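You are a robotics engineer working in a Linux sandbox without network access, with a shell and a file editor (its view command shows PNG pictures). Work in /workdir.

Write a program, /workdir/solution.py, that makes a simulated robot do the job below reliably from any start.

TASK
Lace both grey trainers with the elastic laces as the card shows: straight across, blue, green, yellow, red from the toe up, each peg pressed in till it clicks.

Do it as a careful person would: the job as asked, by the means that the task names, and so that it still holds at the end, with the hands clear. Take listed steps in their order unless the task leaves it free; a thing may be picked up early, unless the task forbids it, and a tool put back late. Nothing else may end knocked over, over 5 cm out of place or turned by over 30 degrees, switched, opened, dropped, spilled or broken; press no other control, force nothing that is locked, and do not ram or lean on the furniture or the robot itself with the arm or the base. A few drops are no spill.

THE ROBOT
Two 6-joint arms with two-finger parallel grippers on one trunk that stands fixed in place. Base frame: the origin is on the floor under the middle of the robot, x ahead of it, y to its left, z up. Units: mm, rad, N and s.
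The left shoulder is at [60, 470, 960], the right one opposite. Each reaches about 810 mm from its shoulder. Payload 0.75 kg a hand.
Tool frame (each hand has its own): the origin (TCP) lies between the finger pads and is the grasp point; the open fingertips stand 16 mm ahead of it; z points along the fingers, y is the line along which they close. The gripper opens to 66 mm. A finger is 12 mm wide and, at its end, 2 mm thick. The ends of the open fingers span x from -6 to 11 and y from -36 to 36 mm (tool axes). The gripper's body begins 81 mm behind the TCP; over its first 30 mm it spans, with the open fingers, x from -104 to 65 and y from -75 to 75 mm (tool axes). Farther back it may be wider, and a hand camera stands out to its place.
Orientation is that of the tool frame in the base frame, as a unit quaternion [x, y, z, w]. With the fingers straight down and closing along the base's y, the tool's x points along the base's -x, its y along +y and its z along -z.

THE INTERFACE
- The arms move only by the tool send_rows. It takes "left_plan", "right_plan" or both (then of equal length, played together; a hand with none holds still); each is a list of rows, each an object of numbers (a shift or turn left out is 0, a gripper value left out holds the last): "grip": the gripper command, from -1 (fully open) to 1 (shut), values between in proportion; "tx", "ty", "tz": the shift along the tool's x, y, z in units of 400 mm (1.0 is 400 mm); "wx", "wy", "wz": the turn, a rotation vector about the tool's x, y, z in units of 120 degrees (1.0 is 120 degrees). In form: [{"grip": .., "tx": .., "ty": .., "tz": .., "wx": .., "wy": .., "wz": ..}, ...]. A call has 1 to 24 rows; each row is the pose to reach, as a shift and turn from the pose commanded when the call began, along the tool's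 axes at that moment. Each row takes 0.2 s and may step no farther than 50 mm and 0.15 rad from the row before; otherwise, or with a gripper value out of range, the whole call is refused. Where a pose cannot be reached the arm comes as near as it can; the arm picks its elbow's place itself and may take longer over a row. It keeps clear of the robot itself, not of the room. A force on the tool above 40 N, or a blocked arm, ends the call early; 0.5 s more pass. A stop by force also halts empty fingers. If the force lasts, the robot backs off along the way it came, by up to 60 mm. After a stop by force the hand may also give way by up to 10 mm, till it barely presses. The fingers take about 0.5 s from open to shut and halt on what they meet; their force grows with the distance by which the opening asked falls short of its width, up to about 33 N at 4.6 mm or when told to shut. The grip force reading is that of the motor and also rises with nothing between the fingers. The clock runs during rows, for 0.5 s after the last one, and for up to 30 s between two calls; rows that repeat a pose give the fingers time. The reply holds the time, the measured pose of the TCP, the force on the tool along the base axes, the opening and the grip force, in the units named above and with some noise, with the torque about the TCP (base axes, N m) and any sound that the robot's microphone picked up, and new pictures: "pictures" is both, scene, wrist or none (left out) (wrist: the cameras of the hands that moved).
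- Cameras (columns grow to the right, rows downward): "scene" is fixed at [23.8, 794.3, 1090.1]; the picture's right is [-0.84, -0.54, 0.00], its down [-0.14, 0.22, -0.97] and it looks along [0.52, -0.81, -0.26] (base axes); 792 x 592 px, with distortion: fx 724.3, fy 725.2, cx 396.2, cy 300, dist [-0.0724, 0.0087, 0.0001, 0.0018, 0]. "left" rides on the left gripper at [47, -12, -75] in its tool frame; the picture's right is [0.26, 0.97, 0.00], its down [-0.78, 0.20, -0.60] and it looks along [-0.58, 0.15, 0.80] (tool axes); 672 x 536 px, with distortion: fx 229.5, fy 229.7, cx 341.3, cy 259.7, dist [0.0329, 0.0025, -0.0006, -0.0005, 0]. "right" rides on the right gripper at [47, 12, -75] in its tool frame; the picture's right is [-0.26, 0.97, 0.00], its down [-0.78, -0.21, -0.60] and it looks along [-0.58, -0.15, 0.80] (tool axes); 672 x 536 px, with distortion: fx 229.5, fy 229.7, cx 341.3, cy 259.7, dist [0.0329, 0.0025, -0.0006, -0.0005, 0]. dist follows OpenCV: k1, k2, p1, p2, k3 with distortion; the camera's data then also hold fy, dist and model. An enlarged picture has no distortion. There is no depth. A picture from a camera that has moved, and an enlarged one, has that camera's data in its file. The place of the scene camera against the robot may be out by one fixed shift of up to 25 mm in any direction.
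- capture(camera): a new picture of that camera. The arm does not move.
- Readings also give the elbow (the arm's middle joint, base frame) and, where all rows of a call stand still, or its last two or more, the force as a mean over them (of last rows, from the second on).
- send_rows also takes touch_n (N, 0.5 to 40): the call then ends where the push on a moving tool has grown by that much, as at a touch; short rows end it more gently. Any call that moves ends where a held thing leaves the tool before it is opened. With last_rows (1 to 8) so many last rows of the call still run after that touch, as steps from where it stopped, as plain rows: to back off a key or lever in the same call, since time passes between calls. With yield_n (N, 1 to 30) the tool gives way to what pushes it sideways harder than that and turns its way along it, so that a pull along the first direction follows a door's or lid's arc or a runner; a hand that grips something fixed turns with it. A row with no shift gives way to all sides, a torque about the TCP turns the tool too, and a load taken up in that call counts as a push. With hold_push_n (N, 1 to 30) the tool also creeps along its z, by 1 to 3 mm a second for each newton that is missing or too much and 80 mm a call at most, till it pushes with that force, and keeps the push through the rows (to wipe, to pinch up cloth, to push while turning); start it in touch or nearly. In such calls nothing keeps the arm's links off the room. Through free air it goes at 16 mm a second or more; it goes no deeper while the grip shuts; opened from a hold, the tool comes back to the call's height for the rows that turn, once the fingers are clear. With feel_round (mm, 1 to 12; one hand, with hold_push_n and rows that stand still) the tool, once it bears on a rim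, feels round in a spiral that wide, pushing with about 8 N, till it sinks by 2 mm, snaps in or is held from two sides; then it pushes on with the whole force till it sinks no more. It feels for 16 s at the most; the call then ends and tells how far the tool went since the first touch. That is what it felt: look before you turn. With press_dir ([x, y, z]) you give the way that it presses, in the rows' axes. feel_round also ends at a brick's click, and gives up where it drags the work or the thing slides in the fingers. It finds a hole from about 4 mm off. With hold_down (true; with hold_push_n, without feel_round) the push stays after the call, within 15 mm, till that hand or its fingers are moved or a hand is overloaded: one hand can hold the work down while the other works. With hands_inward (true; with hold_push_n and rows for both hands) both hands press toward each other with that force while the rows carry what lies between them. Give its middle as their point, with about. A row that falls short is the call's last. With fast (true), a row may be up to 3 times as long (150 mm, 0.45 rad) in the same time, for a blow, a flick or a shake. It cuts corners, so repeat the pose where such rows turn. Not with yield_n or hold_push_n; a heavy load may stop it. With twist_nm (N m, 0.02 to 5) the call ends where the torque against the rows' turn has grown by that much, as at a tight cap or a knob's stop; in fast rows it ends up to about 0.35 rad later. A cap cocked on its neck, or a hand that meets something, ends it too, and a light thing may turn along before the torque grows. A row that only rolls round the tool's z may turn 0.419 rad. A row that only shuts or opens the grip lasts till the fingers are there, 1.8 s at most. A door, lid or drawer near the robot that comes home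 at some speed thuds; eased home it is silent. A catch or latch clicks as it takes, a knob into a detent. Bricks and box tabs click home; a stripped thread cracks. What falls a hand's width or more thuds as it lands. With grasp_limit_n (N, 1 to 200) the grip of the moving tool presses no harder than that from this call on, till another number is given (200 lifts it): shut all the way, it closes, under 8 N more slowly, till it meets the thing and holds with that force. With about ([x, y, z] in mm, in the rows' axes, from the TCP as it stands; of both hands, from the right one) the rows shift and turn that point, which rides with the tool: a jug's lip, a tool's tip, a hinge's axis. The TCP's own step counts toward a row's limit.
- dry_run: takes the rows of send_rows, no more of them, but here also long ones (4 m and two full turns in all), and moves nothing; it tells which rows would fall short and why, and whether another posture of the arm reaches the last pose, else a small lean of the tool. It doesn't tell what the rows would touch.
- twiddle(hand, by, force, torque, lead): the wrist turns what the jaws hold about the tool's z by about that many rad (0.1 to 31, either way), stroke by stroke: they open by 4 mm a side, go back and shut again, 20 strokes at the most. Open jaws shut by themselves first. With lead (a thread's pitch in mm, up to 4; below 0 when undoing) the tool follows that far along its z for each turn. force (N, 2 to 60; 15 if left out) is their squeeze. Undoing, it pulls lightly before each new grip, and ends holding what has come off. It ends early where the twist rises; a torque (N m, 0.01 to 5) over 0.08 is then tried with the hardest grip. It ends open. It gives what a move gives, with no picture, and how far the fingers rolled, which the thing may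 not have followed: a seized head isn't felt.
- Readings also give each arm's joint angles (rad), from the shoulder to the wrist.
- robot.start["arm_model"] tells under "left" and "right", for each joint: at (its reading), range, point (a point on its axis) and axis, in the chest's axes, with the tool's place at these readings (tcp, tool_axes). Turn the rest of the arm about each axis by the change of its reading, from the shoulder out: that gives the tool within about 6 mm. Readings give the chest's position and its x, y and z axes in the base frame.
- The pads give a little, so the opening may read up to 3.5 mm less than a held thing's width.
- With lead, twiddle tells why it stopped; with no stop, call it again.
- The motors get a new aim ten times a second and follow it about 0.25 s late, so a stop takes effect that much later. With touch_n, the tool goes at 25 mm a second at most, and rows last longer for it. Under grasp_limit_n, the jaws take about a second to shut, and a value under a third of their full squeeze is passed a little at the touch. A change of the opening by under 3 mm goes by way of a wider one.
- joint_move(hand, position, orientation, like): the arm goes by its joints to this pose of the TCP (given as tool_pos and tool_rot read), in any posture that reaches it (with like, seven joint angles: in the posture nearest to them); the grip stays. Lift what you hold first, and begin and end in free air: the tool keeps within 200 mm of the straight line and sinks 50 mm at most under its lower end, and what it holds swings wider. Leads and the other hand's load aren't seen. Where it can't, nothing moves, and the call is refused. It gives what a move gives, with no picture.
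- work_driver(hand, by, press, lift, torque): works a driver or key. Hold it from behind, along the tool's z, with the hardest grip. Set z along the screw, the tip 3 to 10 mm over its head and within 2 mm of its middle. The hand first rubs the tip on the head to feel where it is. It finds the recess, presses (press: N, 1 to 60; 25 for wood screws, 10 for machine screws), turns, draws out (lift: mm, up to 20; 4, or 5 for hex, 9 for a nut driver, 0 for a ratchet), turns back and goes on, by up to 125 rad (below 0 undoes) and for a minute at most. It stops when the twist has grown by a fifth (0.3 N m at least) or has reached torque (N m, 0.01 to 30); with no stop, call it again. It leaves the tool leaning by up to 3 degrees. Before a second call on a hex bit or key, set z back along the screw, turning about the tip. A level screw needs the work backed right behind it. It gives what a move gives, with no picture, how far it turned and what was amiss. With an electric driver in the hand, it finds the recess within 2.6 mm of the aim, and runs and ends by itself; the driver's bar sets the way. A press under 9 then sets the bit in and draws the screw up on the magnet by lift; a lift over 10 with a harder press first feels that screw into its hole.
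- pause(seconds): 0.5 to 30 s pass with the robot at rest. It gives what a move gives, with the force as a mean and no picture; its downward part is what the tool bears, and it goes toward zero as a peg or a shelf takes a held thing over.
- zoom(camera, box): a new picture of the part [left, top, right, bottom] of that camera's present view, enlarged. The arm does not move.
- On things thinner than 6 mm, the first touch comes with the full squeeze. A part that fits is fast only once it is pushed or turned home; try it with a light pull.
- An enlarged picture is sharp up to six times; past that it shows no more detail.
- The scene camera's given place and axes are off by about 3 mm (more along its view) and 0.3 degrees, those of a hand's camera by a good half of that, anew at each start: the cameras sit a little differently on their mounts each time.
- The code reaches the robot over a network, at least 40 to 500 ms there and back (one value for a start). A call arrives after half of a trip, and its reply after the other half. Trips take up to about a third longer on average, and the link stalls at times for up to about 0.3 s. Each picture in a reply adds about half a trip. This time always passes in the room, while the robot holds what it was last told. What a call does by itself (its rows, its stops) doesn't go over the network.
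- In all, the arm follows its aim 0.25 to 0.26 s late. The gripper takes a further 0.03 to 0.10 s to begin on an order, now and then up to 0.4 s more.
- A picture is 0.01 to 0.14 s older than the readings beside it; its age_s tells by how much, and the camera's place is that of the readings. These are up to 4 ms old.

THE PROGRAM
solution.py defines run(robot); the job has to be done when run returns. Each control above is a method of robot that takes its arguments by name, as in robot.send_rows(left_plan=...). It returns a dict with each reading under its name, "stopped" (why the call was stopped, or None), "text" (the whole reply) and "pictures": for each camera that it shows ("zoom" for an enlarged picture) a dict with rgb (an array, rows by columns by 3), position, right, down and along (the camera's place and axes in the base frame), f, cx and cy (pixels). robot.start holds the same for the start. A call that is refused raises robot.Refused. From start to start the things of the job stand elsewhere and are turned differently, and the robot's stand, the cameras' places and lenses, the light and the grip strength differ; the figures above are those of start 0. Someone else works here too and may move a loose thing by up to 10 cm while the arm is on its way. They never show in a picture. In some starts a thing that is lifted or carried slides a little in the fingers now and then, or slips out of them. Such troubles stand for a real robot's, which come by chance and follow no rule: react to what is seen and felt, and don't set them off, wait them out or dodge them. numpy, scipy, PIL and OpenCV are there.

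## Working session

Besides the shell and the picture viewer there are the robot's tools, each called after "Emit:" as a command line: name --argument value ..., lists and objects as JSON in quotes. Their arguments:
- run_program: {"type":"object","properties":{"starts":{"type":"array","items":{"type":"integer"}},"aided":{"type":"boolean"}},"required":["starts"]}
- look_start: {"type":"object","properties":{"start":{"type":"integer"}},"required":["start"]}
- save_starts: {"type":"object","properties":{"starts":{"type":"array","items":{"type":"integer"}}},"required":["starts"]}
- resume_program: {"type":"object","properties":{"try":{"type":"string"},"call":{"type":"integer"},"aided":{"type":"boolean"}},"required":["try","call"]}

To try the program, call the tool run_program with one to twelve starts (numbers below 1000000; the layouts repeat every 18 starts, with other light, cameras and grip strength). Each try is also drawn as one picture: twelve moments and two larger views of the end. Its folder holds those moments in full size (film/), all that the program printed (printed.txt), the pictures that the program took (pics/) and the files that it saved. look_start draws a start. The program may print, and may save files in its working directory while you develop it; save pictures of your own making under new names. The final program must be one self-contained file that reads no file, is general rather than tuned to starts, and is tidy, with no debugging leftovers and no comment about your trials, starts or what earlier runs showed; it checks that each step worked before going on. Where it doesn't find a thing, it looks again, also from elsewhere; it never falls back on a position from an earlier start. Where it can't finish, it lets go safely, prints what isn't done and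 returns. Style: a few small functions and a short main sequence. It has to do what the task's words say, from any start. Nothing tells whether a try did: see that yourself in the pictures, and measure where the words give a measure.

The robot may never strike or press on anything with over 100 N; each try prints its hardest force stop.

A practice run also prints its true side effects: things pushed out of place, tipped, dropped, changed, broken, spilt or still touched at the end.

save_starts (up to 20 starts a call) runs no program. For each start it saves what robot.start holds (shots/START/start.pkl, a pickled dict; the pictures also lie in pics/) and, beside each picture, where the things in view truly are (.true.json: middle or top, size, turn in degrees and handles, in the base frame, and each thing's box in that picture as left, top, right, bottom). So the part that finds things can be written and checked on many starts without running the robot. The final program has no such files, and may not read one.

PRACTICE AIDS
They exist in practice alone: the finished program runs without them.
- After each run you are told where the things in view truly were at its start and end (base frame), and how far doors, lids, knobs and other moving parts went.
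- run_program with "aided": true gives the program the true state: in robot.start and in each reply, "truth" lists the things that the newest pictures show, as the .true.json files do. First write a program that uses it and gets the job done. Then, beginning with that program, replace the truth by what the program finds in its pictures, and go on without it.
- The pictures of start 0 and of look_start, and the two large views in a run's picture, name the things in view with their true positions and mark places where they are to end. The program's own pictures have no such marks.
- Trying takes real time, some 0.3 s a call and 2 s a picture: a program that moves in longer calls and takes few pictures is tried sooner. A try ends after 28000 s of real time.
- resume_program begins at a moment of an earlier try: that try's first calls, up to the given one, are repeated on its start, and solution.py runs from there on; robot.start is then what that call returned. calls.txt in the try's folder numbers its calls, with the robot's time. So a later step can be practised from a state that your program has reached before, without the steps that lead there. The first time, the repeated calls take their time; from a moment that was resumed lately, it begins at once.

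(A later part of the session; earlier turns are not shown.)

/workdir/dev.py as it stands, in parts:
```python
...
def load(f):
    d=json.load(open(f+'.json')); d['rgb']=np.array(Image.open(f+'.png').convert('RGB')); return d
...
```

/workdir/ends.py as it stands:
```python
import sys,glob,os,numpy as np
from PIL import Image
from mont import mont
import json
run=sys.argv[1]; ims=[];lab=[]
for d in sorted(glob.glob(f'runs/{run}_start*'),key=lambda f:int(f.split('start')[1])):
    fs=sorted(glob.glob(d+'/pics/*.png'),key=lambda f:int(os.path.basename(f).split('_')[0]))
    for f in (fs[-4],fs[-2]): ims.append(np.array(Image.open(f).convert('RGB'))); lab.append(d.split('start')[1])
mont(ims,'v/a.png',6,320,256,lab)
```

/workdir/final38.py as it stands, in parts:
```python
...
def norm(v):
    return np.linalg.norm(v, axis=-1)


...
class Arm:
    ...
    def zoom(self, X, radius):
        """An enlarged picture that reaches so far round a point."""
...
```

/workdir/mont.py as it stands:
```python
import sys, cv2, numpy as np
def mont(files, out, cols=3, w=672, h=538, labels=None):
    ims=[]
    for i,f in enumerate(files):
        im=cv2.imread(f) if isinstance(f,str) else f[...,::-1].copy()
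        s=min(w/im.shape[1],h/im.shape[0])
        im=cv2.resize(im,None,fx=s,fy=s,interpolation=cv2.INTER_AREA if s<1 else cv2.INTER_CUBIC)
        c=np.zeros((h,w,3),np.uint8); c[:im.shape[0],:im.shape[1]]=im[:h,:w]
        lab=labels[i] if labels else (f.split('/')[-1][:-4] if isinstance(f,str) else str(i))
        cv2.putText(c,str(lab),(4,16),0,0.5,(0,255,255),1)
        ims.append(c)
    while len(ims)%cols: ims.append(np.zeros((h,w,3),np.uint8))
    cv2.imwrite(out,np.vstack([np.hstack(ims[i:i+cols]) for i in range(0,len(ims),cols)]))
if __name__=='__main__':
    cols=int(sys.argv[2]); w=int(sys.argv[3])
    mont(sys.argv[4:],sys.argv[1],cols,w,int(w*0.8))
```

Emit:
run_program --starts '[78,79,80,81,82,83,84,85,86,87,88,89]'

```text
start 78: the program ran to its end; ended at 1888 s after 1164 calls; force stops 0; side effects: none; picture: runs/038_start78/film.png
truly, at the start (base frame, mm): blue elastic lace middle [450.0, 370.0, 745.0]; blue lace peg middle [437.0, 395.0, 746.0], turned -78.0 degrees; blue lace peg middle [460.0, 343.0, 746.0], turned 124.0 degrees; blue elastic lace middle [533.0, -342.0, 745.0]; blue lace peg middle [539.0, -370.0, 746.0], turned 112.0 degrees; blue lace peg middle [524.0, -315.0, 746.0], turned -82.0 degrees; green elastic lace middle [640.0, 261.0, 744.0]; green lace peg middle [669.0, 251.0, 746.0], turned 159.0 degrees; green lace peg middle [618.0, 282.0, 746.0], turned -41.0 degrees; green elastic lace middle [402.0, -205.0, 746.0]; green lace peg middle [408.0, -174.0, 746.0], turned -108.0 degrees; green lace peg middle [388.0, -232.0, 746.0], turned 74.0 degrees; yellow elastic lace middle [392.0, 273.0, 746.0]; yellow lace peg middle [423.0, 282.0, 746.0], turned -169.0 degrees; yellow lace peg middle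 [360.0, 271.0, 746.0], turned 11.0 degrees; yellow elastic lace middle [492.0, -225.0, 762.0]
truly, at the end (base frame, mm): blue elastic lace middle [560.0, 89.0, 815.0]; blue lace peg middle [557.0, 114.0, 814.0], turned -60.0 degrees; blue lace peg middle [550.0, 64.0, 814.0], turned 74.0 degrees; blue elastic lace middle [566.0, -77.0, 815.0]; blue lace peg middle [562.0, -103.0, 814.0], turned 93.0 degrees; blue lace peg middle [561.0, -52.0, 813.0], turned -76.0 degrees; green elastic lace middle [533.0, 92.0, 825.0]; green lace peg middle [532.0, 120.0, 819.0], turned -99.0 degrees; green lace peg middle [525.0, 65.0, 819.0], turned 63.0 degrees; green elastic lace middle [536.0, -78.0, 827.0]; green lace peg middle [536.0, -50.0, 819.0], turned -89.0 degrees; green lace peg middle [537.0, -106.0, 819.0], turned 97.0 degrees; yellow elastic lace middle [509.0, 95.0, 831.0]; yellow lace peg middle [508.0, 125.0, 824.0], turned -101.0 degrees; yellow lace peg middle [501.0, 67.0, 823.0], turned 58.0 degrees; yellow elastic lace middle [516.0, -78.0, 833.0]

start 79: the program ran to its end; ended at 1477 s after 1080 calls; force stops 0; side effects: none; picture: runs/038_start79/film.png
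truly, at the start (base frame, mm): blue elastic lace middle [285.0, 361.0, 744.0]; blue lace peg middle [257.0, 357.0, 746.0], turned 17.0 degrees; blue lace peg middle [311.0, 372.0, 746.0], turned -164.0 degrees; blue elastic lace middle [418.0, -197.0, 745.0]; blue lace peg middle [415.0, -225.0, 746.0], turned 78.0 degrees; blue lace peg middle [431.0, -173.0, 746.0], turned -112.0 degrees; green elastic lace middle [415.0, 411.0, 756.0]; green lace peg middle [410.0, 441.0, 758.0], turned -78.0 degrees; green lace peg middle [432.0, 386.0, 758.0], turned 117.0 degrees; green elastic lace middle [296.0, -58.0, 746.0]; green lace peg middle [276.0, -82.0, 746.0], turned 45.0 degrees; green lace peg middle [322.0, -43.0, 746.0], turned -146.0 degrees; yellow elastic lace middle [274.0, 440.0, 745.0]; yellow lace peg middle [244.0, 427.0, 746.0], turned 12.0 degrees; yellow lace peg middle [305.0, 449.0, 746.0], turned -152.0 degrees; yellow elastic lace middle [395.0, -72.0, 759.0]
truly, at the end (base frame, mm): blue elastic lace middle [476.0, 226.0, 815.0]; blue lace peg middle [471.0, 200.0, 814.0], turned 77.0 degrees; blue lace peg middle [472.0, 252.0, 813.0], turned -95.0 degrees; blue elastic lace middle [463.0, 66.0, 815.0]; blue lace peg middle [458.0, 91.0, 814.0], turned -71.0 degrees; blue lace peg middle [459.0, 40.0, 814.0], turned 98.0 degrees; green elastic lace middle [450.0, 226.0, 826.0]; green lace peg middle [446.0, 199.0, 818.0], turned 77.0 degrees; green lace peg middle [447.0, 254.0, 819.0], turned -93.0 degrees; green elastic lace middle [434.0, 65.0, 827.0]; green lace peg middle [433.0, 93.0, 819.0], turned -84.0 degrees; green lace peg middle [434.0, 37.0, 819.0], turned 98.0 degrees; yellow elastic lace middle [424.0, 227.0, 833.0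]; yellow lace peg middle [422.0, 256.0, 823.0], turned -87.0 degrees; yellow lace peg middle [422.0, 198.0, 823.0], turned 90.0 degrees; yellow elastic lace middle [405.0, 64.0, 832.0]

start 80: the program ran to its end; ended at 1498 s after 1088 calls; force stops 0; side effects: none; picture: runs/038_start80/film.png
truly, at the start (base frame, mm): blue elastic lace middle [301.0, 318.0, 746.0]; blue lace peg middle [325.0, 332.0, 746.0], turned -145.0 degrees; blue lace peg middle [282.0, 298.0, 746.0], turned 39.0 degrees; blue elastic lace middle [362.0, -215.0, 743.0]; blue lace peg middle [387.0, -228.0, 746.0], turned 145.0 degrees; blue lace peg middle [340.0, -198.0, 746.0], turned -27.0 degrees; green elastic lace middle [636.0, 339.0, 744.0]; green lace peg middle [642.0, 369.0, 746.0], turned -94.0 degrees; green lace peg middle [641.0, 309.0, 746.0], turned 94.0 degrees; green elastic lace middle [363.0, -189.0, 746.0]; green lace peg middle [353.0, -217.0, 746.0], turned 66.0 degrees; green lace peg middle [383.0, -165.0, 746.0], turned -124.0 degrees; yellow elastic lace middle [332.0, 323.0, 746.0]; yellow lace peg middle [314.0, 296.0, 746.0], turned 61.0 degrees; yellow lace peg middle [339.0, 354.0, 746.0], turned -105.0 degrees; yellow elastic lace middle [449.0, -233.0, 759.0]
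truly, at the end (base frame, mm): blue elastic lace middle [527.0, 87.0, 815.0]; blue lace peg middle [522.0, 62.0, 814.0], turned 78.0 degrees; blue lace peg middle [524.0, 113.0, 813.0], turned -92.0 degrees; blue elastic lace middle [522.0, -105.0, 818.0]; blue lace peg middle [526.0, -78.0, 813.0], turned -88.0 degrees; blue lace peg middle [526.0, -130.0, 814.0], turned 116.0 degrees; green elastic lace middle [500.0, 89.0, 825.0]; green lace peg middle [496.0, 61.0, 819.0], turned 106.0 degrees; green lace peg middle [499.0, 116.0, 819.0], turned -67.0 degrees; green elastic lace middle [499.0, -104.0, 827.0]; green lace peg middle [501.0, -76.0, 819.0], turned -98.0 degrees; green lace peg middle [501.0, -132.0, 819.0], turned 91.0 degrees; yellow elastic lace middle [476.0, 89.0, 832.0]; yellow lace peg middle [472.0, 61.0, 823.0], turned 75.0 degrees; yellow lace peg middle [474.0, 119.0, 823.0], turned -94.0 degrees; yellow elastic lace middle [476.0, -104.0, 833.0]

start 81: the program ran to its end; ended at 1647 s after 994 calls; force stops 0; side effects: none; picture: runs/038_start81/film.png
truly, at the start (base frame, mm): blue elastic lace middle [326.0, 342.0, 746.0]; blue lace peg middle [348.0, 360.0, 750.0], turned -144.0 degrees; blue lace peg middle [306.0, 323.0, 750.0], turned 46.0 degrees; blue elastic lace middle [309.0, -228.0, 745.0]; blue lace peg middle [323.0, -252.0, 746.0], turned 115.0 degrees; blue lace peg middle [306.0, -200.0, 746.0], turned -78.0 degrees; green elastic lace middle [487.0, 291.0, 743.0]; green lace peg middle [504.0, 316.0, 746.0], turned -133.0 degrees; green lace peg middle [465.0, 269.0, 746.0], turned 53.0 degrees; green elastic lace middle [238.0, -230.0, 743.0]; green lace peg middle [208.0, -223.0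, 746.0], turned -23.0 degrees; green lace peg middle [267.0, -240.0, 746.0], turned 171.0 degrees; yellow elastic lace middle [592.0, 270.0, 746.0]; yellow lace peg middle [576.0, 298.0, 746.0], turned -60.0 degrees; yellow lace peg middle [596.0, 238.0, 746.0], turned 99.0 degrees; yellow elastic lace middle [378.0, -240.0, 760.0]
truly, at the end (base frame, mm): blue elastic lace middle [455.0, 90.0, 818.0]; blue lace peg middle [458.0, 116.0, 814.0], turned -86.0 degrees; blue lace peg middle [458.0, 65.0, 814.0], turned 107.0 degrees; blue elastic lace middle [466.0, -97.0, 814.0]; blue lace peg middle [467.0, -71.0, 814.0], turned -87.0 degrees; blue lace peg middle [465.0, -123.0, 814.0], turned 94.0 degrees; green elastic lace middle [429.0, 90.0, 826.0]; green lace peg middle [433.0, 118.0, 819.0], turned -91.0 degrees; green lace peg middle [433.0, 63.0, 819.0], turned 109.0 degrees; green elastic lace middle [440.0, -96.0, 827.0]; green lace peg middle [442.0, -68.0, 819.0], turned -106.0 degrees; green lace peg middle [439.0, -124.0, 819.0], turned 82.0 degrees; yellow elastic lace middle [410.0, 90.0, 833.0]; yellow lace peg middle [408.0, 119.0, 824.0], turned -92.0 degrees; yellow lace peg middle [408.0, 61.0, 823.0], turned 83.0 degrees; yellow elastic lace middle [418.0, -95.0, 833.0]

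start 82: the program ran to its end; ended at 1579 s after 1102 calls; force stops 0; side effects: none; picture: runs/038_start82/film.png
truly, at the start (base frame, mm): blue elastic lace middle [629.0, 247.0, 744.0]; blue lace peg middle [606.0, 231.0, 746.0], turned 27.0 degrees; blue lace peg middle [656.0, 256.0, 746.0], turned -155.0 degrees; blue elastic lace middle [383.0, -330.0, 746.0]; blue lace peg middle [376.0, -358.0, 746.0], turned 84.0 degrees; blue lace peg middle [383.0, -302.0, 746.0], turned -99.0 degrees; green elastic lace middle [463.0, 315.0, 752.0]; green lace peg middle [434.0, 323.0, 746.0], turned -22.0 degrees; green lace peg middle [487.0, 298.0, 758.0], turned 149.0 degrees; green elastic lace middle [344.0, -206.0, 744.0]; green lace peg middle [344.0, -176.0, 746.0], turned -94.0 degrees; green lace peg middle [335.0, -236.0, 746.0], turned 82.0 degrees; yellow elastic lace middle [321.0, 291.0, 744.0]; yellow lace peg middle [297.0, 270.0, 746.0], turned 44.0 degrees; yellow lace peg middle [337.0, 318.0, 746.0], turned -124.0 degrees; yellow elastic lace middle [428.0, -221.0, 758.0]
truly, at the end (base frame, mm): blue elastic lace middle [488.0, 93.0, 818.0]; blue lace peg middle [492.0, 119.0, 814.0], turned -108.0 degrees; blue lace peg middle [492.0, 67.0, 814.0], turned 95.0 degrees; blue elastic lace middle [537.0, -104.0, 815.0]; blue lace peg middle [533.0, -78.0, 814.0], turned -78.0 degrees; blue lace peg middle [531.0, -129.0, 814.0], turned 88.0 degrees; green elastic lace middle [467.0, 93.0, 827.0]; green lace peg middle [467.0, 121.0, 818.0], turned -104.0 degrees; green elastic lace middle [508.0, -103.0, 827.0]; green lace peg middle [508.0, -75.0, 818.0], turned -82.0 degrees; green lace peg middle [506.0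, -131.0, 819.0], turned 97.0 degrees; yellow elastic lace middle [440.0, 94.0, 833.0]; yellow lace peg middle [443.0, 64.0, 823.0], turned 97.0 degrees; yellow lace peg middle [442.0, 123.0, 824.0], turned -105.0 degrees; yellow elastic lace middle [483.0, -102.0, 833.0]; yellow lace peg middle [484.0, -73.0, 823.0], turned -85.0 degrees

start 83: the program ran to its end; ended at 1503 s after 1049 calls; force stops 0; side effects: none; picture: runs/038_start83/film.png
truly, at the start (base frame, mm): blue elastic lace middle [382.0, 402.0, 745.0]; blue lace peg middle [383.0, 374.0, 746.0], turned 85.0 degrees; blue lace peg middle [387.0, 430.0, 746.0], turned -92.0 degrees; blue elastic lace middle [375.0, -141.0, 760.0]; blue lace peg middle [392.0, -163.0, 758.0], turned 131.0 degrees; blue lace peg middle [350.0, -129.0, 758.0], turned -32.0 degrees; green elastic lace middle [447.0, 400.0, 744.0]; green lace peg middle [467.0, 377.0, 746.0], turned 136.0 degrees; green lace peg middle [420.0, 413.0, 746.0], turned -31.0 degrees; green elastic lace middle [308.0, -170.0, 745.0]; green lace peg middle [302.0, -140.0, 746.0], turned -84.0 degrees; green lace peg middle [306.0, -201.0, 746.0], turned 93.0 degrees; yellow elastic lace middle [582.0, 321.0, 744.0]; yellow lace peg middle [601.0, 295.0, 746.0], turned 127.0 degrees; yellow lace peg middle [554.0, 335.0, 746.0], turned -27.0 degrees; yellow elastic lace middle [396.0, -209.0, 756.0]
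truly, at the end (base frame, mm): blue elastic lace middle [502.0, 146.0, 814.0]; blue lace peg middle [501.0, 172.0, 814.0], turned -97.0 degrees; blue lace peg middle [500.0, 121.0, 814.0], turned 82.0 degrees; blue elastic lace middle [462.0, -37.0, 815.0]; blue lace peg middle [458.0, -63.0, 814.0], turned 93.0 degrees; blue lace peg middle [456.0, -12.0, 814.0], turned -76.0 degrees; green elastic lace middle [477.0, 147.0, 826.0]; green lace peg middle [475.0, 119.0, 819.0], turned 73.0 degrees; green lace peg middle [476.0, 175.0, 818.0], turned -104.0 degrees; green elastic lace middle [433.0, -38.0, 827.0]; green lace peg middle [431.0, -11.0, 819.0], turned -80.0 degrees; green lace peg middle [433.0, -66.0, 819.0], turned 99.0 degrees; yellow elastic lace middle [454.0, 147.0, 832.0]; yellow lace peg middle [450.0, 119.0, 823.0], turned 77.0 degrees; yellow lace peg middle [451.0, 176.0, 824.0], turned -93.0 degrees; yellow elastic lace middle [406.0, -39.0, 833.0]

start 84: the program ran to its end; ended at 1694 s after 1093 calls; force stops 0; side effects: none; picture: runs/038_start84/film.png
truly, at the start (base frame, mm): blue elastic lace middle [416.0, 437.0, 746.0]; blue lace peg middle [432.0, 414.0, 746.0], turned 132.0 degrees; blue lace peg middle [395.0, 455.0, 746.0], turned -50.0 degrees; blue elastic lace middle [424.0, -26.0, 746.0]; blue lace peg middle [450.0, -39.0, 746.0], turned 165.0 degrees; blue lace peg middle [397.0, -19.0, 746.0], turned -26.0 degrees; green elastic lace middle [469.0, 486.0, 744.0]; green lace peg middle [439.0, 482.0, 746.0], turned 13.0 degrees; green lace peg middle [496.0, 500.0, 746.0], turned -157.0 degrees; green elastic lace middle [351.0, -74.0, 746.0]; green lace peg middle [329.0, -95.0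, 746.0], turned 34.0 degrees; green lace peg middle [378.0, -59.0, 746.0], turned -143.0 degrees; yellow elastic lace middle [333.0, 386.0, 752.0]; yellow lace peg middle [353.0, 409.0, 746.0], turned -128.0 degrees; yellow lace peg middle [322.0, 357.0, 746.0], turned 65.0 degrees; yellow elastic lace middle [447.0, -123.0, 759.0]
truly, at the end (base frame, mm): blue elastic lace middle [493.0, 187.0, 814.0]; blue lace peg middle [492.0, 161.0, 814.0], turned 80.0 degrees; blue lace peg middle [491.0, 212.0, 814.0], turned -99.0 degrees; blue elastic lace middle [564.0, 36.0, 816.0]; blue lace peg middle [559.0, 9.0, 814.0], turned 98.0 degrees; blue lace peg middle [559.0, 60.0, 814.0], turned -45.0 degrees; green elastic lace middle [465.0, 187.0, 827.0]; green lace peg middle [467.0, 159.0, 819.0], turned 89.0 degrees; green lace peg middle [466.0, 214.0, 819.0], turned -99.0 degrees; green elastic lace middle [541.0, 36.0, 823.0]; green lace peg middle [534.0, 62.0, 819.0], turned -52.0 degrees; green lace peg middle [533.0, 7.0, 819.0], turned 82.0 degrees; yellow elastic lace middle [447.0, 186.0, 832.0]; yellow lace peg middle [443.0, 157.0, 823.0], turned 74.0 degrees; yellow lace peg middle [442.0, 215.0, 823.0], turned -87.0 degrees; yellow elastic lace middle [516.0, 35.0, 831.0]

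start 85: the program ran to its end; ended at 1620 s after 1175 calls; force stops 0; side effects: none; picture: runs/038_start85/film.png
truly, at the start (base frame, mm): blue elastic lace middle [539.0, 231.0, 744.0]; blue lace peg middle [525.0, 255.0, 746.0], turned -50.0 degrees; blue lace peg middle [557.0, 209.0, 746.0], turned 120.0 degrees; blue elastic lace middle [394.0, -192.0, 756.0]; blue lace peg middle [417.0, -176.0, 758.0], turned -135.0 degrees; blue lace peg middle [377.0, -211.0, 746.0], turned 38.0 degrees; green elastic lace middle [579.0, 282.0, 747.0]; green lace peg middle [550.0, 289.0, 746.0], turned -13.0 degrees; green lace peg middle [609.0, 288.0, 746.0], turned -169.0 degrees; green elastic lace middle [598.0, -215.0, 746.0]; green lace peg middle [624.0, -198.0, 746.0], turned -140.0 degrees; green lace peg middle [581.0, -240.0, 746.0], turned 52.0 degrees; yellow elastic lace middle [351.0, 373.0, 747.0]; yellow lace peg middle [330.0, 348.0, 746.0], turned 40.0 degrees; yellow lace peg middle [377.0, 393.0, 746.0], turned -137.0 degrees; yellow elastic lace middle [452.0, -175.0, 757.0]
truly, at the end (base frame, mm): blue elastic lace middle [505.0, 142.0, 818.0]; blue lace peg middle [508.0, 167.0, 814.0], turned -93.0 degrees; blue lace peg middle [509.0, 116.0, 814.0], turned 101.0 degrees; blue elastic lace middle [526.0, -13.0, 819.0]; blue lace peg middle [534.0, -39.0, 814.0], turned 112.0 degrees; blue lace peg middle [529.0, 12.0, 814.0], turned -138.0 degrees; green elastic lace middle [482.0, 142.0, 827.0]; green lace peg middle [484.0, 114.0, 819.0], turned 89.0 degrees; green lace peg middle [483.0, 169.0, 819.0], turned -98.0 degrees; green elastic lace middle [507.0, -17.0, 827.0]; green lace peg middle [504.0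, 11.0, 819.0], turned -76.0 degrees; green lace peg middle [509.0, -44.0, 819.0], turned 108.0 degrees; yellow elastic lace middle [462.0, 141.0, 832.0]; yellow lace peg middle [458.0, 170.0, 823.0], turned -92.0 degrees; yellow lace peg middle [459.0, 112.0, 823.0], turned 78.0 degrees; yellow elastic lace middle [490.0, -18.0, 830.0]

start 86: the program ran to its end; ended at 1344 s after 968 calls; force stops 0; side effects: none; picture: runs/038_start86/film.png
truly, at the start (base frame, mm): blue elastic lace middle [587.0, 244.0, 746.0]; blue lace peg middle [582.0, 271.0, 746.0], turned -72.0 degrees; blue lace peg middle [600.0, 218.0, 746.0], turned 107.0 degrees; blue elastic lace middle [384.0, -135.0, 746.0]; blue lace peg middle [357.0, -143.0, 746.0], turned 12.0 degrees; blue lace peg middle [411.0, -141.0, 746.0], turned 173.0 degrees; green elastic lace middle [481.0, 286.0, 758.0]; green lace peg middle [488.0, 313.0, 747.0], turned -112.0 degrees; green lace peg middle [468.0, 259.0, 758.0], turned 74.0 degrees; green elastic lace middle [348.0, -204.0, 744.0]; green lace peg middle [347.0, -173.0, 746.0], turned -93.0 degrees; green lace peg middle [338.0, -233.0, 746.0], turned 77.0 degrees; yellow elastic lace middle [273.0, 286.0, 746.0]; yellow lace peg middle [242.0, 288.0, 739.0], turned 2.0 degrees; yellow lace peg middle [304.0, 293.0, 746.0], turned -171.0 degrees; yellow elastic lace middle [458.0, -224.0, 761.0]
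truly, at the end (base frame, mm): blue elastic lace middle [544.0, 93.0, 814.0]; blue lace peg middle [541.0, 68.0, 814.0], turned 79.0 degrees; blue lace peg middle [541.0, 119.0, 814.0], turned -97.0 degrees; blue elastic lace middle [513.0, -86.0, 816.0]; blue lace peg middle [508.0, -60.0, 814.0], turned -82.0 degrees; blue lace peg middle [507.0, -111.0, 814.0], turned 82.0 degrees; green elastic lace middle [519.0, 94.0, 827.0]; green lace peg middle [516.0, 122.0, 819.0], turned -97.0 degrees; green lace peg middle [516.0, 66.0, 819.0], turned 75.0 degrees; green elastic lace middle [481.0, -86.0, 827.0]; green lace peg middle [483.0, -58.0, 819.0], turned -96.0 degrees; green lace peg middle [482.0, -114.0, 819.0], turned 91.0 degrees; yellow elastic lace middle [496.0, 94.0, 832.0]; yellow lace peg middle [491.0, 65.0, 823.0], turned 73.0 degrees; yellow lace peg middle [492.0, 123.0, 823.0], turned -88.0 degrees; yellow elastic lace middle [456.0, -86.0, 832.0]

start 87: the program ran to its end; ended at 2075 s after 1246 calls; force stops 0; side effects: none; picture: runs/038_start87/film.png
truly, at the start (base frame, mm): blue elastic lace middle [447.0, 184.0, 757.0]; blue lace peg middle [426.0, 203.0, 758.0], turned -34.0 degrees; blue lace peg middle [472.0, 172.0, 758.0], turned 147.0 degrees; blue elastic lace middle [377.0, -336.0, 759.0]; blue lace peg middle [404.0, -330.0, 758.0], turned -176.0 degrees; blue lace peg middle [349.0, -336.0, 758.0], turned 6.0 degrees; green elastic lace middle [494.0, 295.0, 746.0]; green lace peg middle [515.0, 318.0, 746.0], turned -135.0 degrees; green lace peg middle [467.0, 281.0, 746.0], turned 32.0 degrees; green elastic lace middle [298.0, -278.0, 743.0]; green lace peg middle [320.0, -257.0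, 746.0], turned -141.0 degrees; green lace peg middle [270.0, -290.0, 746.0], turned 28.0 degrees; yellow elastic lace middle [289.0, 217.0, 743.0]; yellow lace peg middle [283.0, 185.0, 746.0], turned 78.0 degrees; yellow lace peg middle [307.0, 242.0, 746.0], turned -125.0 degrees; yellow elastic lace middle [399.0, -282.0, 758.0]
truly, at the end (base frame, mm): blue elastic lace middle [461.0, 44.0, 815.0]; blue lace peg middle [457.0, 18.0, 813.0], turned 86.0 degrees; blue lace peg middle [456.0, 70.0, 813.0], turned -83.0 degrees; blue elastic lace middle [457.0, -136.0, 814.0]; blue lace peg middle [458.0, -110.0, 814.0], turned -89.0 degrees; blue lace peg middle [457.0, -162.0, 814.0], turned 92.0 degrees; green elastic lace middle [434.0, 44.0, 827.0]; green lace peg middle [431.0, 72.0, 818.0], turned -78.0 degrees; green lace peg middle [432.0, 16.0, 819.0], turned 95.0 degrees; green elastic lace middle [431.0, -136.0, 827.0]; green lace peg middle [433.0, -108.0, 818.0], turned -98.0 degrees; green lace peg middle [432.0, -164.0, 818.0], turned 91.0 degrees; yellow elastic lace middle [408.0, 43.0, 833.0]; yellow lace peg middle [406.0, 72.0, 824.0], turned -87.0 degrees; yellow lace peg middle [408.0, 14.0, 823.0], turned 94.0 degrees; yellow elastic lace middle [410.0, -136.0, 833.0]

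start 88: the program ran to its end; ended at 1627 s after 1028 calls; force stops 0; side effects: none; picture: runs/038_start88/film.png
truly, at the start (base frame, mm): blue elastic lace middle [361.0, 312.0, 745.0]; blue lace peg middle [390.0, 313.0, 746.0], turned 173.0 degrees; blue lace peg middle [335.0, 321.0, 746.0], turned -13.0 degrees; blue elastic lace middle [370.0, -194.0, 744.0]; blue lace peg middle [342.0, -187.0, 746.0], turned -2.0 degrees; blue lace peg middle [398.0, -194.0, 746.0], turned 171.0 degrees; green elastic lace middle [532.0, 178.0, 743.0]; green lace peg middle [511.0, 200.0, 746.0], turned -41.0 degrees; green lace peg middle [557.0, 161.0, 746.0], turned 138.0 degrees; green elastic lace middle [291.0, -254.0, 744.0]; green lace peg middle [301.0, -226.0, 746.0], turned -109.0 degrees; green lace peg middle [294.0, -284.0, 746.0], turned 95.0 degrees; yellow elastic lace middle [300.0, 256.0, 745.0]; yellow lace peg middle [307.0, 287.0, 746.0], turned -105.0 degrees; yellow lace peg middle [282.0, 230.0, 746.0], turned 57.0 degrees; yellow elastic lace middle [406.0, -264.0, 758.0]
truly, at the end (base frame, mm): blue elastic lace middle [462.0, 45.0, 816.0]; blue lace peg middle [456.0, 71.0, 814.0], turned -92.0 degrees; blue lace peg middle [458.0, 20.0, 814.0], turned 54.0 degrees; blue elastic lace middle [457.0, -134.0, 818.0]; blue lace peg middle [460.0, -160.0, 814.0], turned 96.0 degrees; blue lace peg middle [460.0, -108.0, 814.0], turned -98.0 degrees; green elastic lace middle [432.0, 45.0, 827.0]; green lace peg middle [433.0, 17.0, 819.0], turned 93.0 degrees; green lace peg middle [431.0, 73.0, 819.0], turned -90.0 degrees; green elastic lace middle [438.0, -135.0, 827.0]; green lace peg middle [435.0, -162.0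, 819.0], turned 87.0 degrees; green lace peg middle [435.0, -107.0, 819.0], turned -87.0 degrees; yellow elastic lace middle [411.0, 44.0, 832.0]; yellow lace peg middle [406.0, 73.0, 823.0], turned -91.0 degrees; yellow lace peg middle [409.0, 15.0, 823.0], turned 79.0 degrees; yellow elastic lace middle [409.0, -135.0, 833.0]

start 89: the program ran to its end; ended at 1842 s after 1257 calls; force stops 0; side effects: none; picture: runs/038_start89/film.png
truly, at the start (base frame, mm): blue elastic lace middle [632.0, 264.0, 745.0]; blue lace peg middle [656.0, 279.0, 746.0], turned -136.0 degrees; blue lace peg middle [611.0, 245.0, 746.0], turned 31.0 degrees; blue elastic lace middle [538.0, -335.0, 748.0]; blue lace peg middle [544.0, -363.0, 746.0], turned 95.0 degrees; blue lace peg middle [541.0, -307.0, 746.0], turned -88.0 degrees; green elastic lace middle [510.0, 199.0, 756.0]; green lace peg middle [480.0, 204.0, 758.0], turned -5.0 degrees; green lace peg middle [537.0, 205.0, 746.0], turned -169.0 degrees; green elastic lace middle [325.0, -201.0, 747.0]; green lace peg middle [324.0, -171.0, 746.0], turned -84.0 degrees; green lace peg middle [337.0, -229.0, 746.0], turned 112.0 degrees; yellow elastic lace middle [376.0, 305.0, 745.0]; yellow lace peg middle [390.0, 334.0, 746.0], turned -116.0 degrees; yellow lace peg middle [353.0, 284.0, 746.0], turned 43.0 degrees; yellow elastic lace middle [456.0, -242.0, 760.0]
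truly, at the end (base frame, mm): blue elastic lace middle [509.0, 94.0, 815.0]; blue lace peg middle [505.0, 69.0, 814.0], turned 77.0 degrees; blue lace peg middle [504.0, 120.0, 813.0], turned -93.0 degrees; blue elastic lace middle [488.0, -96.0, 814.0]; blue lace peg middle [485.0, -122.0, 814.0], turned 89.0 degrees; blue lace peg middle [485.0, -71.0, 814.0], turned -88.0 degrees; green elastic lace middle [487.0, 94.0, 823.0]; green lace peg middle [480.0, 66.0, 818.0], turned 78.0 degrees; green lace peg middle [479.0, 121.0, 819.0], turned -63.0 degrees; green elastic lace middle [460.0, -97.0, 827.0]; green lace peg middle [460.0, -124.0, 819.0], turned 82.0 degrees; green lace peg middle [460.0, -69.0, 819.0], turned -102.0 degrees; yellow elastic lace middle [459.0, 93.0, 832.0]; yellow lace peg middle [454.0, 122.0, 823.0], turned -88.0 degrees; yellow lace peg middle [456.0, 64.0, 823.0], turned 78.0 degrees; yellow elastic lace middle [435.0, -97.0, 833.0]
```

```bash
cd /workdir; cmp solution.py final38.py && echo same; for d in runs/038_start*; do echo "$d: $(cat $d/printed.txt | head -5)"; done; python3 ends.py 038; ls runs/038_start78 runs/038_start78/film
```

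```text
same
runs/038_start78: 
runs/038_start79: 
runs/038_start80: 
runs/038_start81: 
runs/038_start82: 
runs/038_start83: 
runs/038_start84: 
runs/038_start85: 
runs/038_start86: 
runs/038_start87: 
runs/038_start88: 
runs/038_start89: 
runs/038_start78:
calls.txt
film
film.png
pics
printed.txt
solution.py

runs/038_start78/film:
00_0s.png
01_52s.png
02_104s.png
03_167s.png
04_263s.png
05_409s.png
06_663s.png
07_819s.png
08_1009s.png
09_1250s.png
10_1540s.png
11_1888s.png
```

View /workdir/v/a.png

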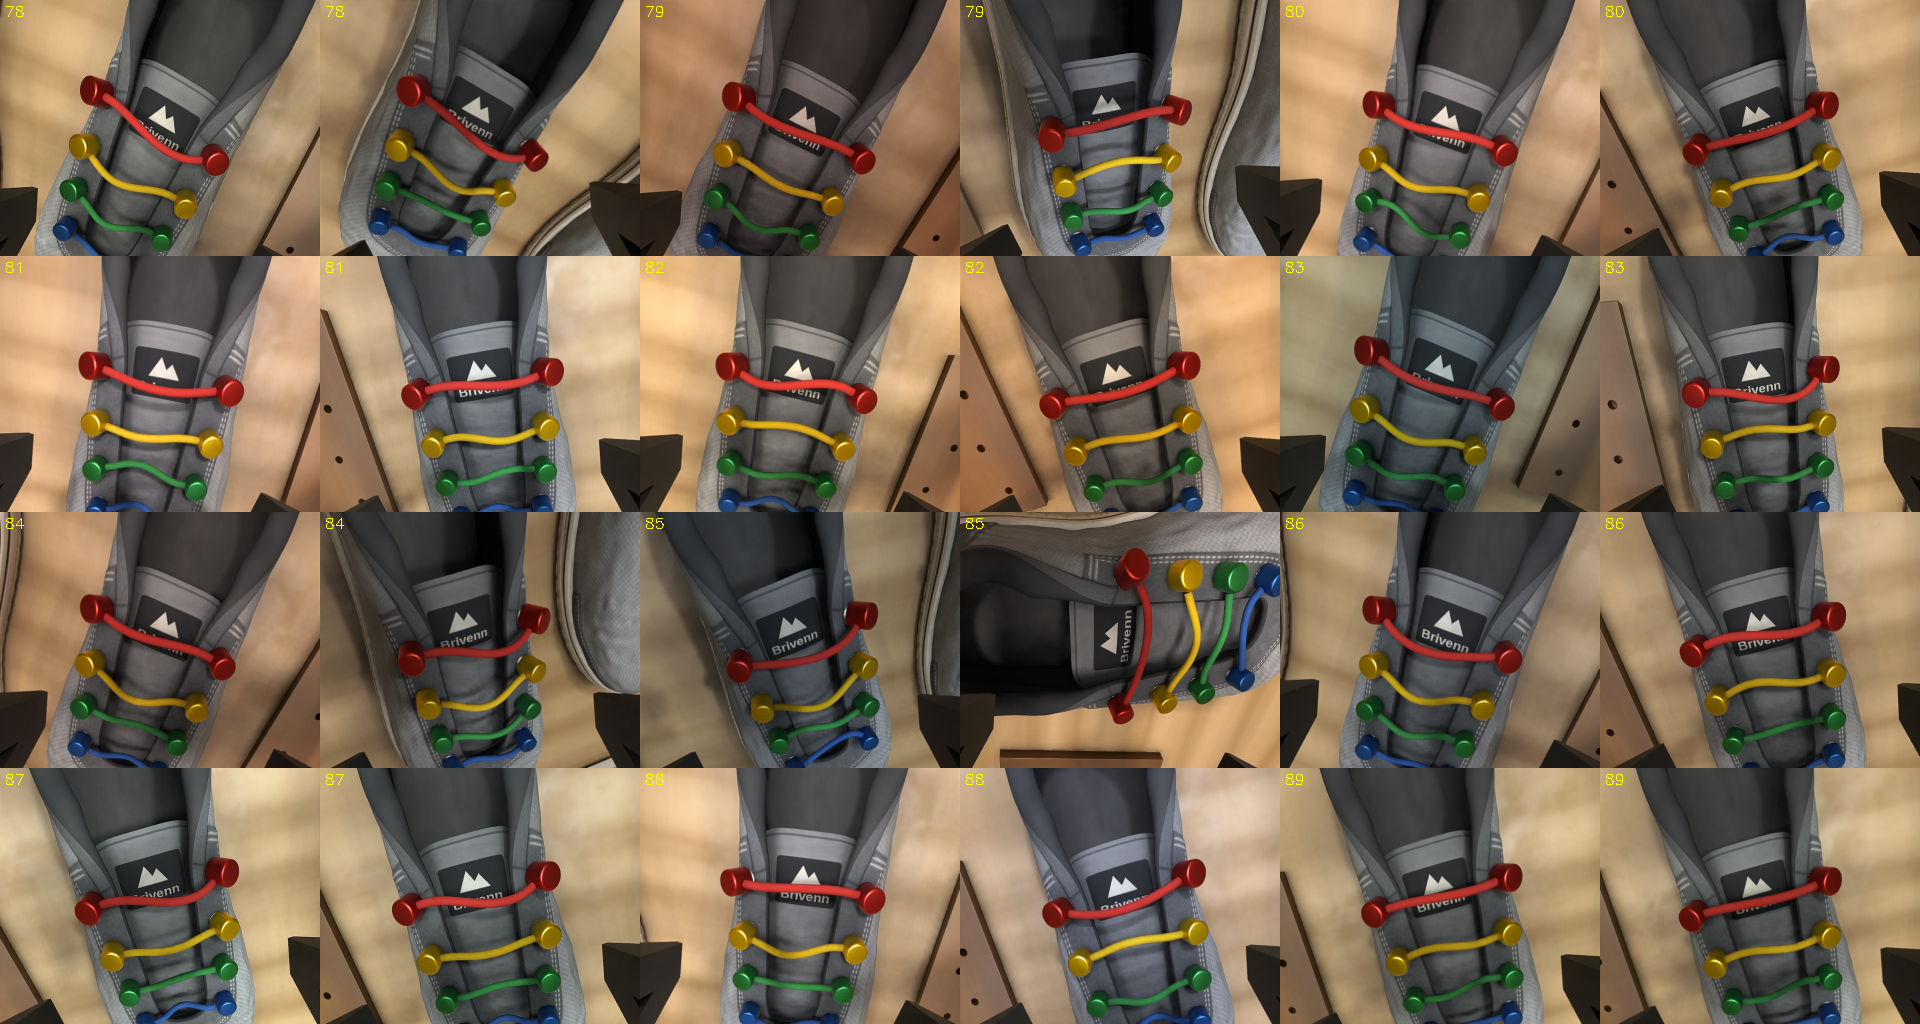

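```bash
cd /workdir; cat runs/038_start85/pics/$(ls runs/038_start85/pics | grep zoom.json | sort -n | tail -1); echo; tail -12 runs/038_start85/calls.txt; python3 - <<'EOF'
import glob,os,json,numpy as np
from PIL import Image
from mont import mont
ims=[];lab=[]
for n in (85,87,89):
    fs=sorted(glob.glob(f'runs/038_start{n}/pics/*zoom.png'),key=lambda f:int(os.path.basename(f).split('_')[0]))
    for i in range(-12,0,2):
        j=json.load(open(fs[i][:-3]+'json')); 
        ims.append(np.array(Image.open(fs[i]).convert('RGB'))); 
        p=j.get('position') or j.get('camera',{}).get('position')
        lab.append(f'{n} {i} y={p[1]:.0f}' if p else f'{n} {i}')
mont(ims,'v/a.png',6,320,256,lab)
EOF
```

```text
{"position": [340.7, -32.5, 968.1], "right": [-0.0993, 0.9946, 0.0276], "down": [0.4563, 0.0208, 0.8896], "along": [0.8843, 0.101, -0.456], "f": 726.2, "cx": 318.0, "cy": 602.9, "age_s": 0.104}
1164 1601.8 s send_rows
1165 1602.7 s send_rows
1166 1603.7 s send_rows
1167 1604.6 s send_rows
1168 1606.2 s send_rows
1169 1608.7 s send_rows
1170 1609.7 s send_rows
1171 1612.8 s send_rows
1172 1612.8 s zoom
1173 1615.4 s send_rows
1174 1615.5 s zoom
1175 1619.9 s send_rows
```

View /workdir/v/a.png

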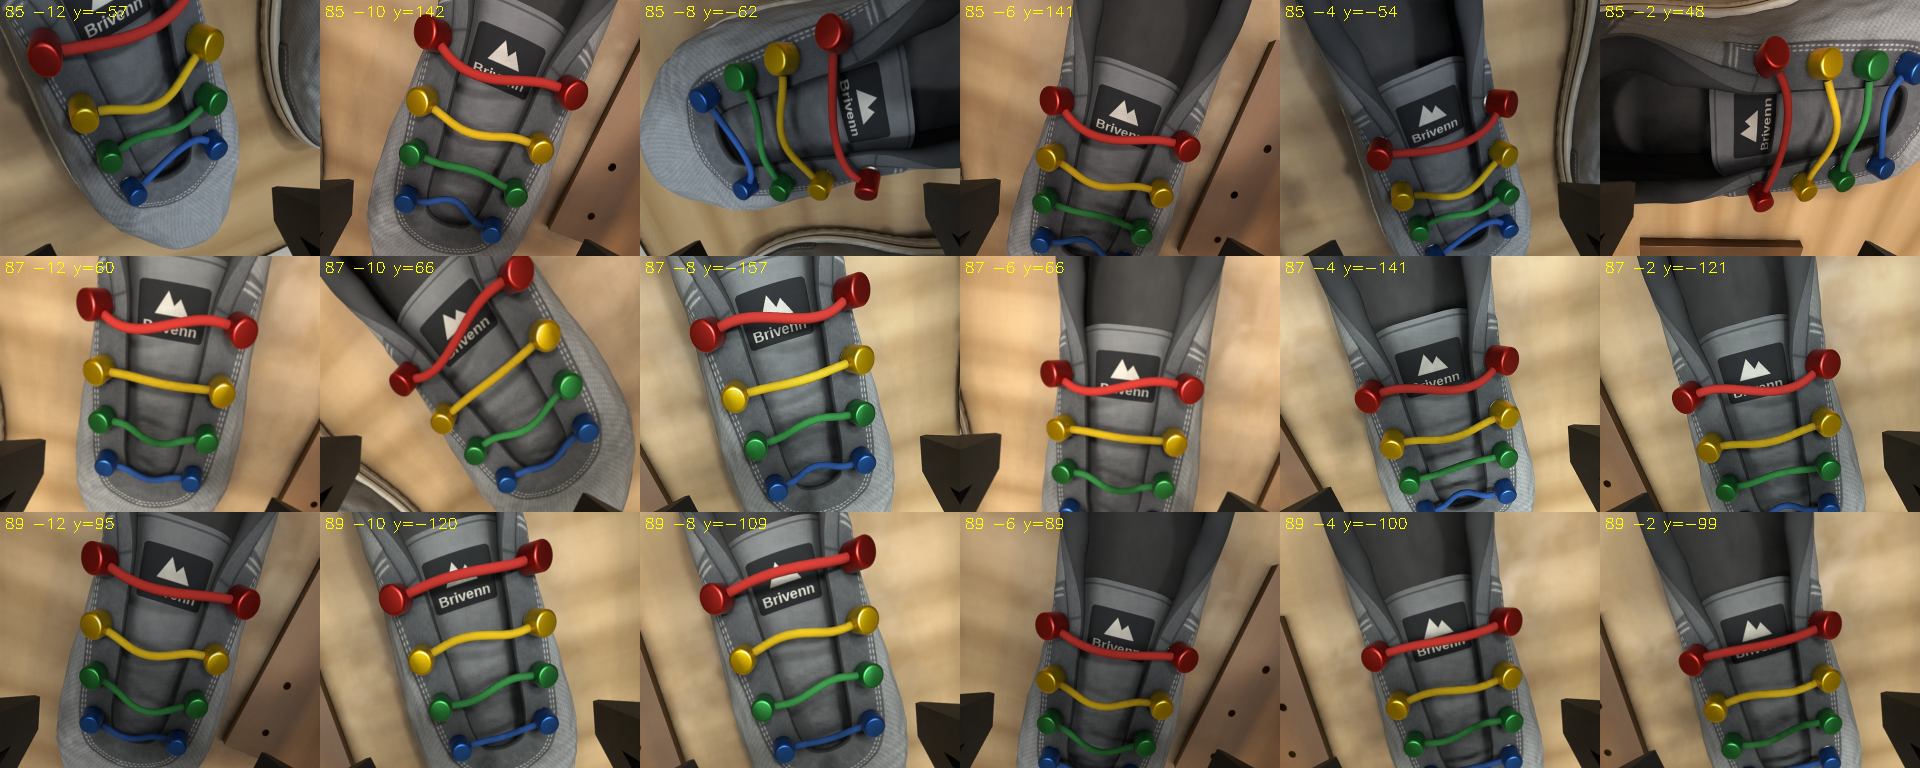

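View /workdir/runs/038_start87/film.png

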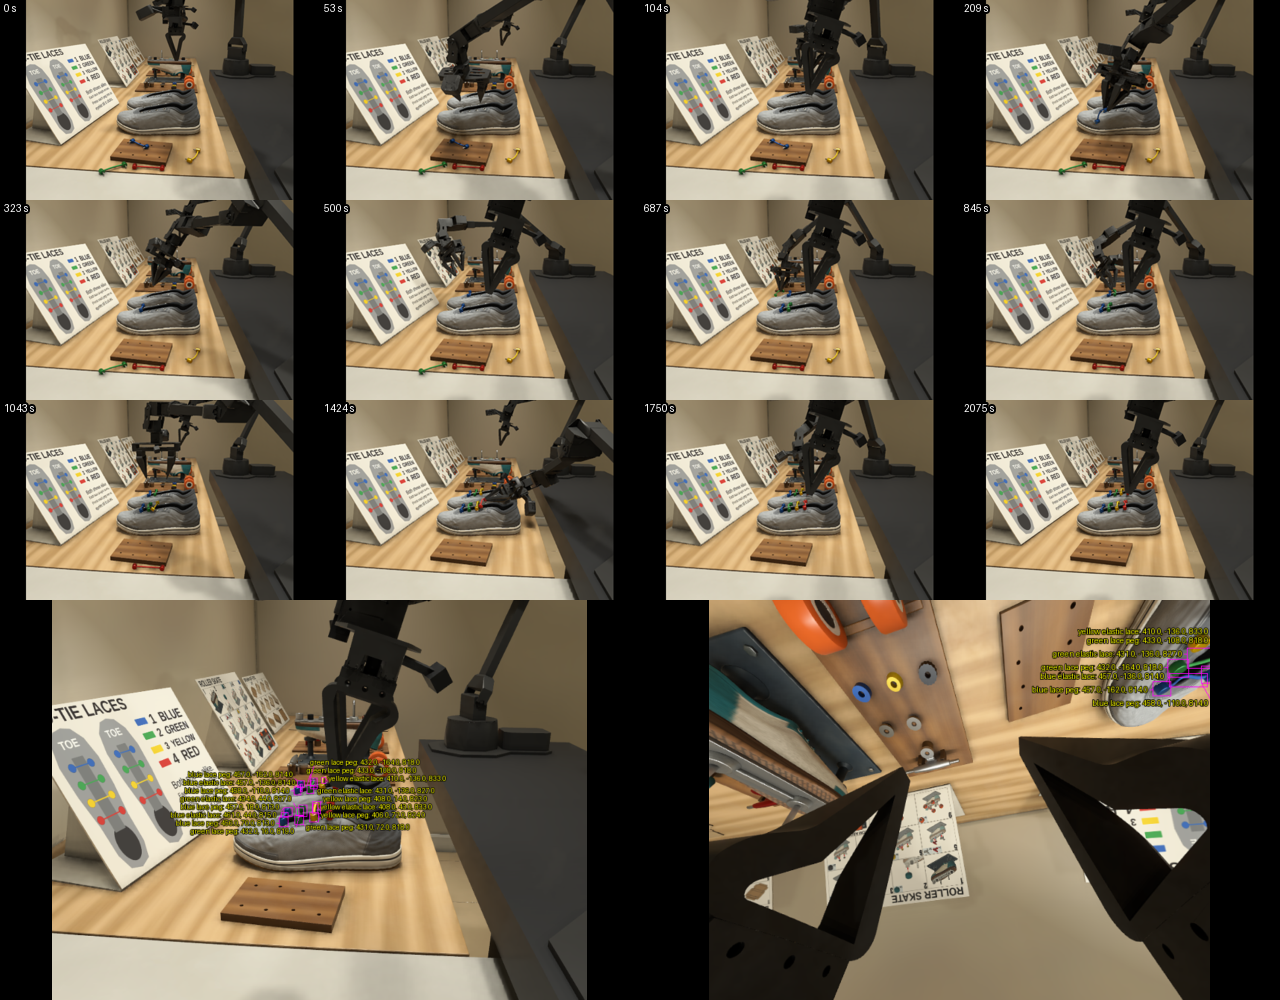

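```bash
cd /workdir; cat > t82.py <<'EOF'
import glob,os,json,pickle,numpy as np,cv2
from PIL import Image
from mont import mont
# end: middle of the two blue pegs and their line, from the run's reply
END={78:[(557,114,550,64),(561,-52,562,-103)],79:[(472,252,471,200),(458,91,459,40)],80:[(524,113,522,62),(526,-78,526,-130)],81:[(458,116,458,65),(467,-71,465,-123)],
82:[(492,119,492,67),(533,-78,531,-129)],83:[(501,172,500,121),(456,-12,458,-63)],84:[(491,212,492,161),(559,60,559,9)],85:[(508,167,509,116),(529,12,534,-39)],
86:[(541,119,541,68),(508,-60,507,-111)],87:[(456,70,457,18),(458,-110,457,-162)],88:[(456,71,458,20),(460,-108,460,-160)],89:[(504,120,505,69),(485,-71,485,-122)]}
ref={}
for f in sorted(glob.glob('runs/0[23][0589]_start*/log.pkl')):
    n=int(f.split('start')[1].split('/')[0])
    try: o=pickle.load(open(f,'rb'))['out']; ref.setdefault(n%18,[]).append([(o[s]['p'],o[s]['R']) for s in('left','right')])
    except Exception: pass
for n,e in END.items():
    out=[]
    for i,(x1,y1,x2,y2) in enumerate(e):
        yaw=np.arctan2(-(x1-x2),y1-y2); mid=np.array([(x1+x2)/2,(y1+y2)/2])-38*np.array([np.cos(yaw),np.sin(yaw)])
        p=np.median([r[i][0][:2] for r in ref[n%18]],0); y0=np.median([np.arctan2(r[i][1][1,0],r[i][1][0,0]) for r in ref[n%18]])
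        out.append('%3.0f mm %3.0f deg'%(np.linalg.norm(mid-p),np.degrees(yaw-y0)))
    print(n,out)
def pics(d): return sorted(glob.glob(d+'/pics/*zoom.png'),key=lambda f:int(os.path.basename(f).split('_')[0]))
K={}
for d in glob.glob('runs/035_start*'):
    for k,f in zip(pickle.load(open(d+'/log.pkl','rb'))['views'],pics(d)):
        j=json.load(open(f[:-3]+'json')); K.setdefault(k['by'][0],[]).append((j['f'],j['cx'],j['cy']))
for k,v in K.items(): print(k,len(v),np.percentile(v,[0,5,50,95,100],axis=0).round().T.tolist())
EOF
python3 t82.py
```

```text
78 ['  9 mm  -8 deg', ' 14 mm   1 deg']
79 [' 10 mm   1 deg', ' 12 mm   0 deg']
80 [' 10 mm   0 deg', '  9 mm  -0 deg']
81 ['  2 mm  -0 deg', '  5 mm   1 deg']
82 ['  2 mm   1 deg', '  5 mm   1 deg']
83 ['  9 mm   0 deg', '  9 mm   1 deg']
84 ['  4 mm  -0 deg', '  3 mm   2 deg']
85 ['  7 mm   1 deg', '  7 mm   4 deg']
86 ['  3 mm  -0 deg', '  9 mm  -2 deg']
87 ['  4 mm   1 deg', '  5 mm  -1 deg']
88 ['  7 mm   3 deg', '  2 mm  -0 deg']
89 [' 12 mm  -0 deg', ' 13 mm   1 deg']
find_shoes 29 [[481.0, 482.0, 487.0, 492.0, 493.0], [330.0, 332.0, 336.0, 341.0, 345.0], [503.0, 504.0, 507.0, 513.0, 517.0]]
calibrate 299 [[513.0, 523.0, 651.0, 747.0, 762.0], [298.0, 310.0, 326.0, 361.0, 375.0], [498.0, 504.0, 568.0, 622.0, 645.0]]
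views_of 1721 [[427.0, 441.0, 720.0, 736.0, 1001.0], [281.0, 307.0, 335.0, 365.0, 397.0], [467.0, 483.0, 608.0, 627.0, 787.0]]
pick 299 [[1367.0, 1368.0, 1380.0, 1381.0, 1387.0], [260.0, 295.0, 338.0, 367.0, 445.0], [486.0, 660.0, 692.0, 732.0, 997.0]]
check_hold 401 [[757.0, 765.0, 780.0, 792.0, 804.0], [316.0, 318.0, 328.0, 354.0, 360.0], [426.0, 440.0, 454.0, 467.0, 488.0]]
```

```bash
cd /workdir; cat > t83.py <<'EOF'
import glob,os,json,numpy as np,cv2
from PIL import Image
from mont import mont
def pics(d): return sorted(glob.glob(d+'/pics/*zoom.png'),key=lambda f:int(os.path.basename(f).split('_')[0]))
rows=[]
for d in sorted(glob.glob('runs/038_start*')):
    n=d.split('start')[1]; T=[float(l.split()[1]) for l in open(d+'/calls.txt') if 'zoom' in l]; picks=holds=0
    for t,f in zip(T,pics(d)):
        j=json.load(open(f[:-3]+'json'))
        picks+=j['f']>1300
        if 750<j['f']<815 and j['cy']<495:
            holds+=1; im=np.array(Image.open(f).convert('RGB')); h,w=im.shape[:2]
            hsv=cv2.cvtColor(im,cv2.COLOR_RGB2HSV); m=(hsv[...,1]>165)&(hsv[...,2]>45)
            rows.append((m[int(h*.47):int(h*.70),int(w*.42):int(w*.58)].mean(),n,t,f))
    print(n,'picks',picks,'holds',holds)
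rows.sort(); print([(round(r[0],2),r[1],round(r[2])) for r in rows[:30]],len(rows))
mont([np.array(Image.open(r[3]).convert('RGB')) for r in rows[:24]],'v/a.png',6,300,240,[f'{r[1]} {r[2]:.0f}s' for r in rows[:24]])
EOF
python3 t83.py
```

```text
78 picks 25 holds 34
79 picks 21 holds 29
80 picks 23 holds 34
81 picks 22 holds 30
82 picks 26 holds 33
83 picks 20 holds 28
84 picks 24 holds 30
85 picks 29 holds 32
86 picks 20 holds 28
87 picks 20 holds 27
88 picks 24 holds 31
89 picks 28 holds 34
[(np.float64(0.02), '89', 145), (np.float64(0.03), '84', 906), (np.float64(0.03), '86', 366), (np.float64(0.03), '82', 408), (np.float64(0.04), '89', 192), (np.float64(0.04), '85', 532), (np.float64(0.04), '84', 662), (np.float64(0.05), '89', 566), (np.float64(0.05), '81', 567), (np.float64(0.05), '80', 596), (np.float64(0.05), '89', 244), (np.float64(0.06), '82', 548), (np.float64(0.06), '85', 780), (np.float64(0.06), '88', 689), (np.float64(0.06), '80', 592), (np.float64(0.06), '80', 634), (np.float64(0.07), '84', 599), (np.float64(0.07), '80', 402), (np.float64(0.07), '81', 503), (np.float64(0.08), '79', 552), (np.float64(0.08), '89', 754), (np.float64(0.09), '85', 742), (np.float64(0.09), '79', 490), (np.float64(0.1), '84', 617), (np.float64(0.1), '78', 703), (np.float64(0.1), '79', 730), (np.float64(0.1), '82', 559), (np.float64(0.1), '80', 754), (np.float64(0.1), '88', 582), (np.float64(0.1), '85', 367)] 370
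```

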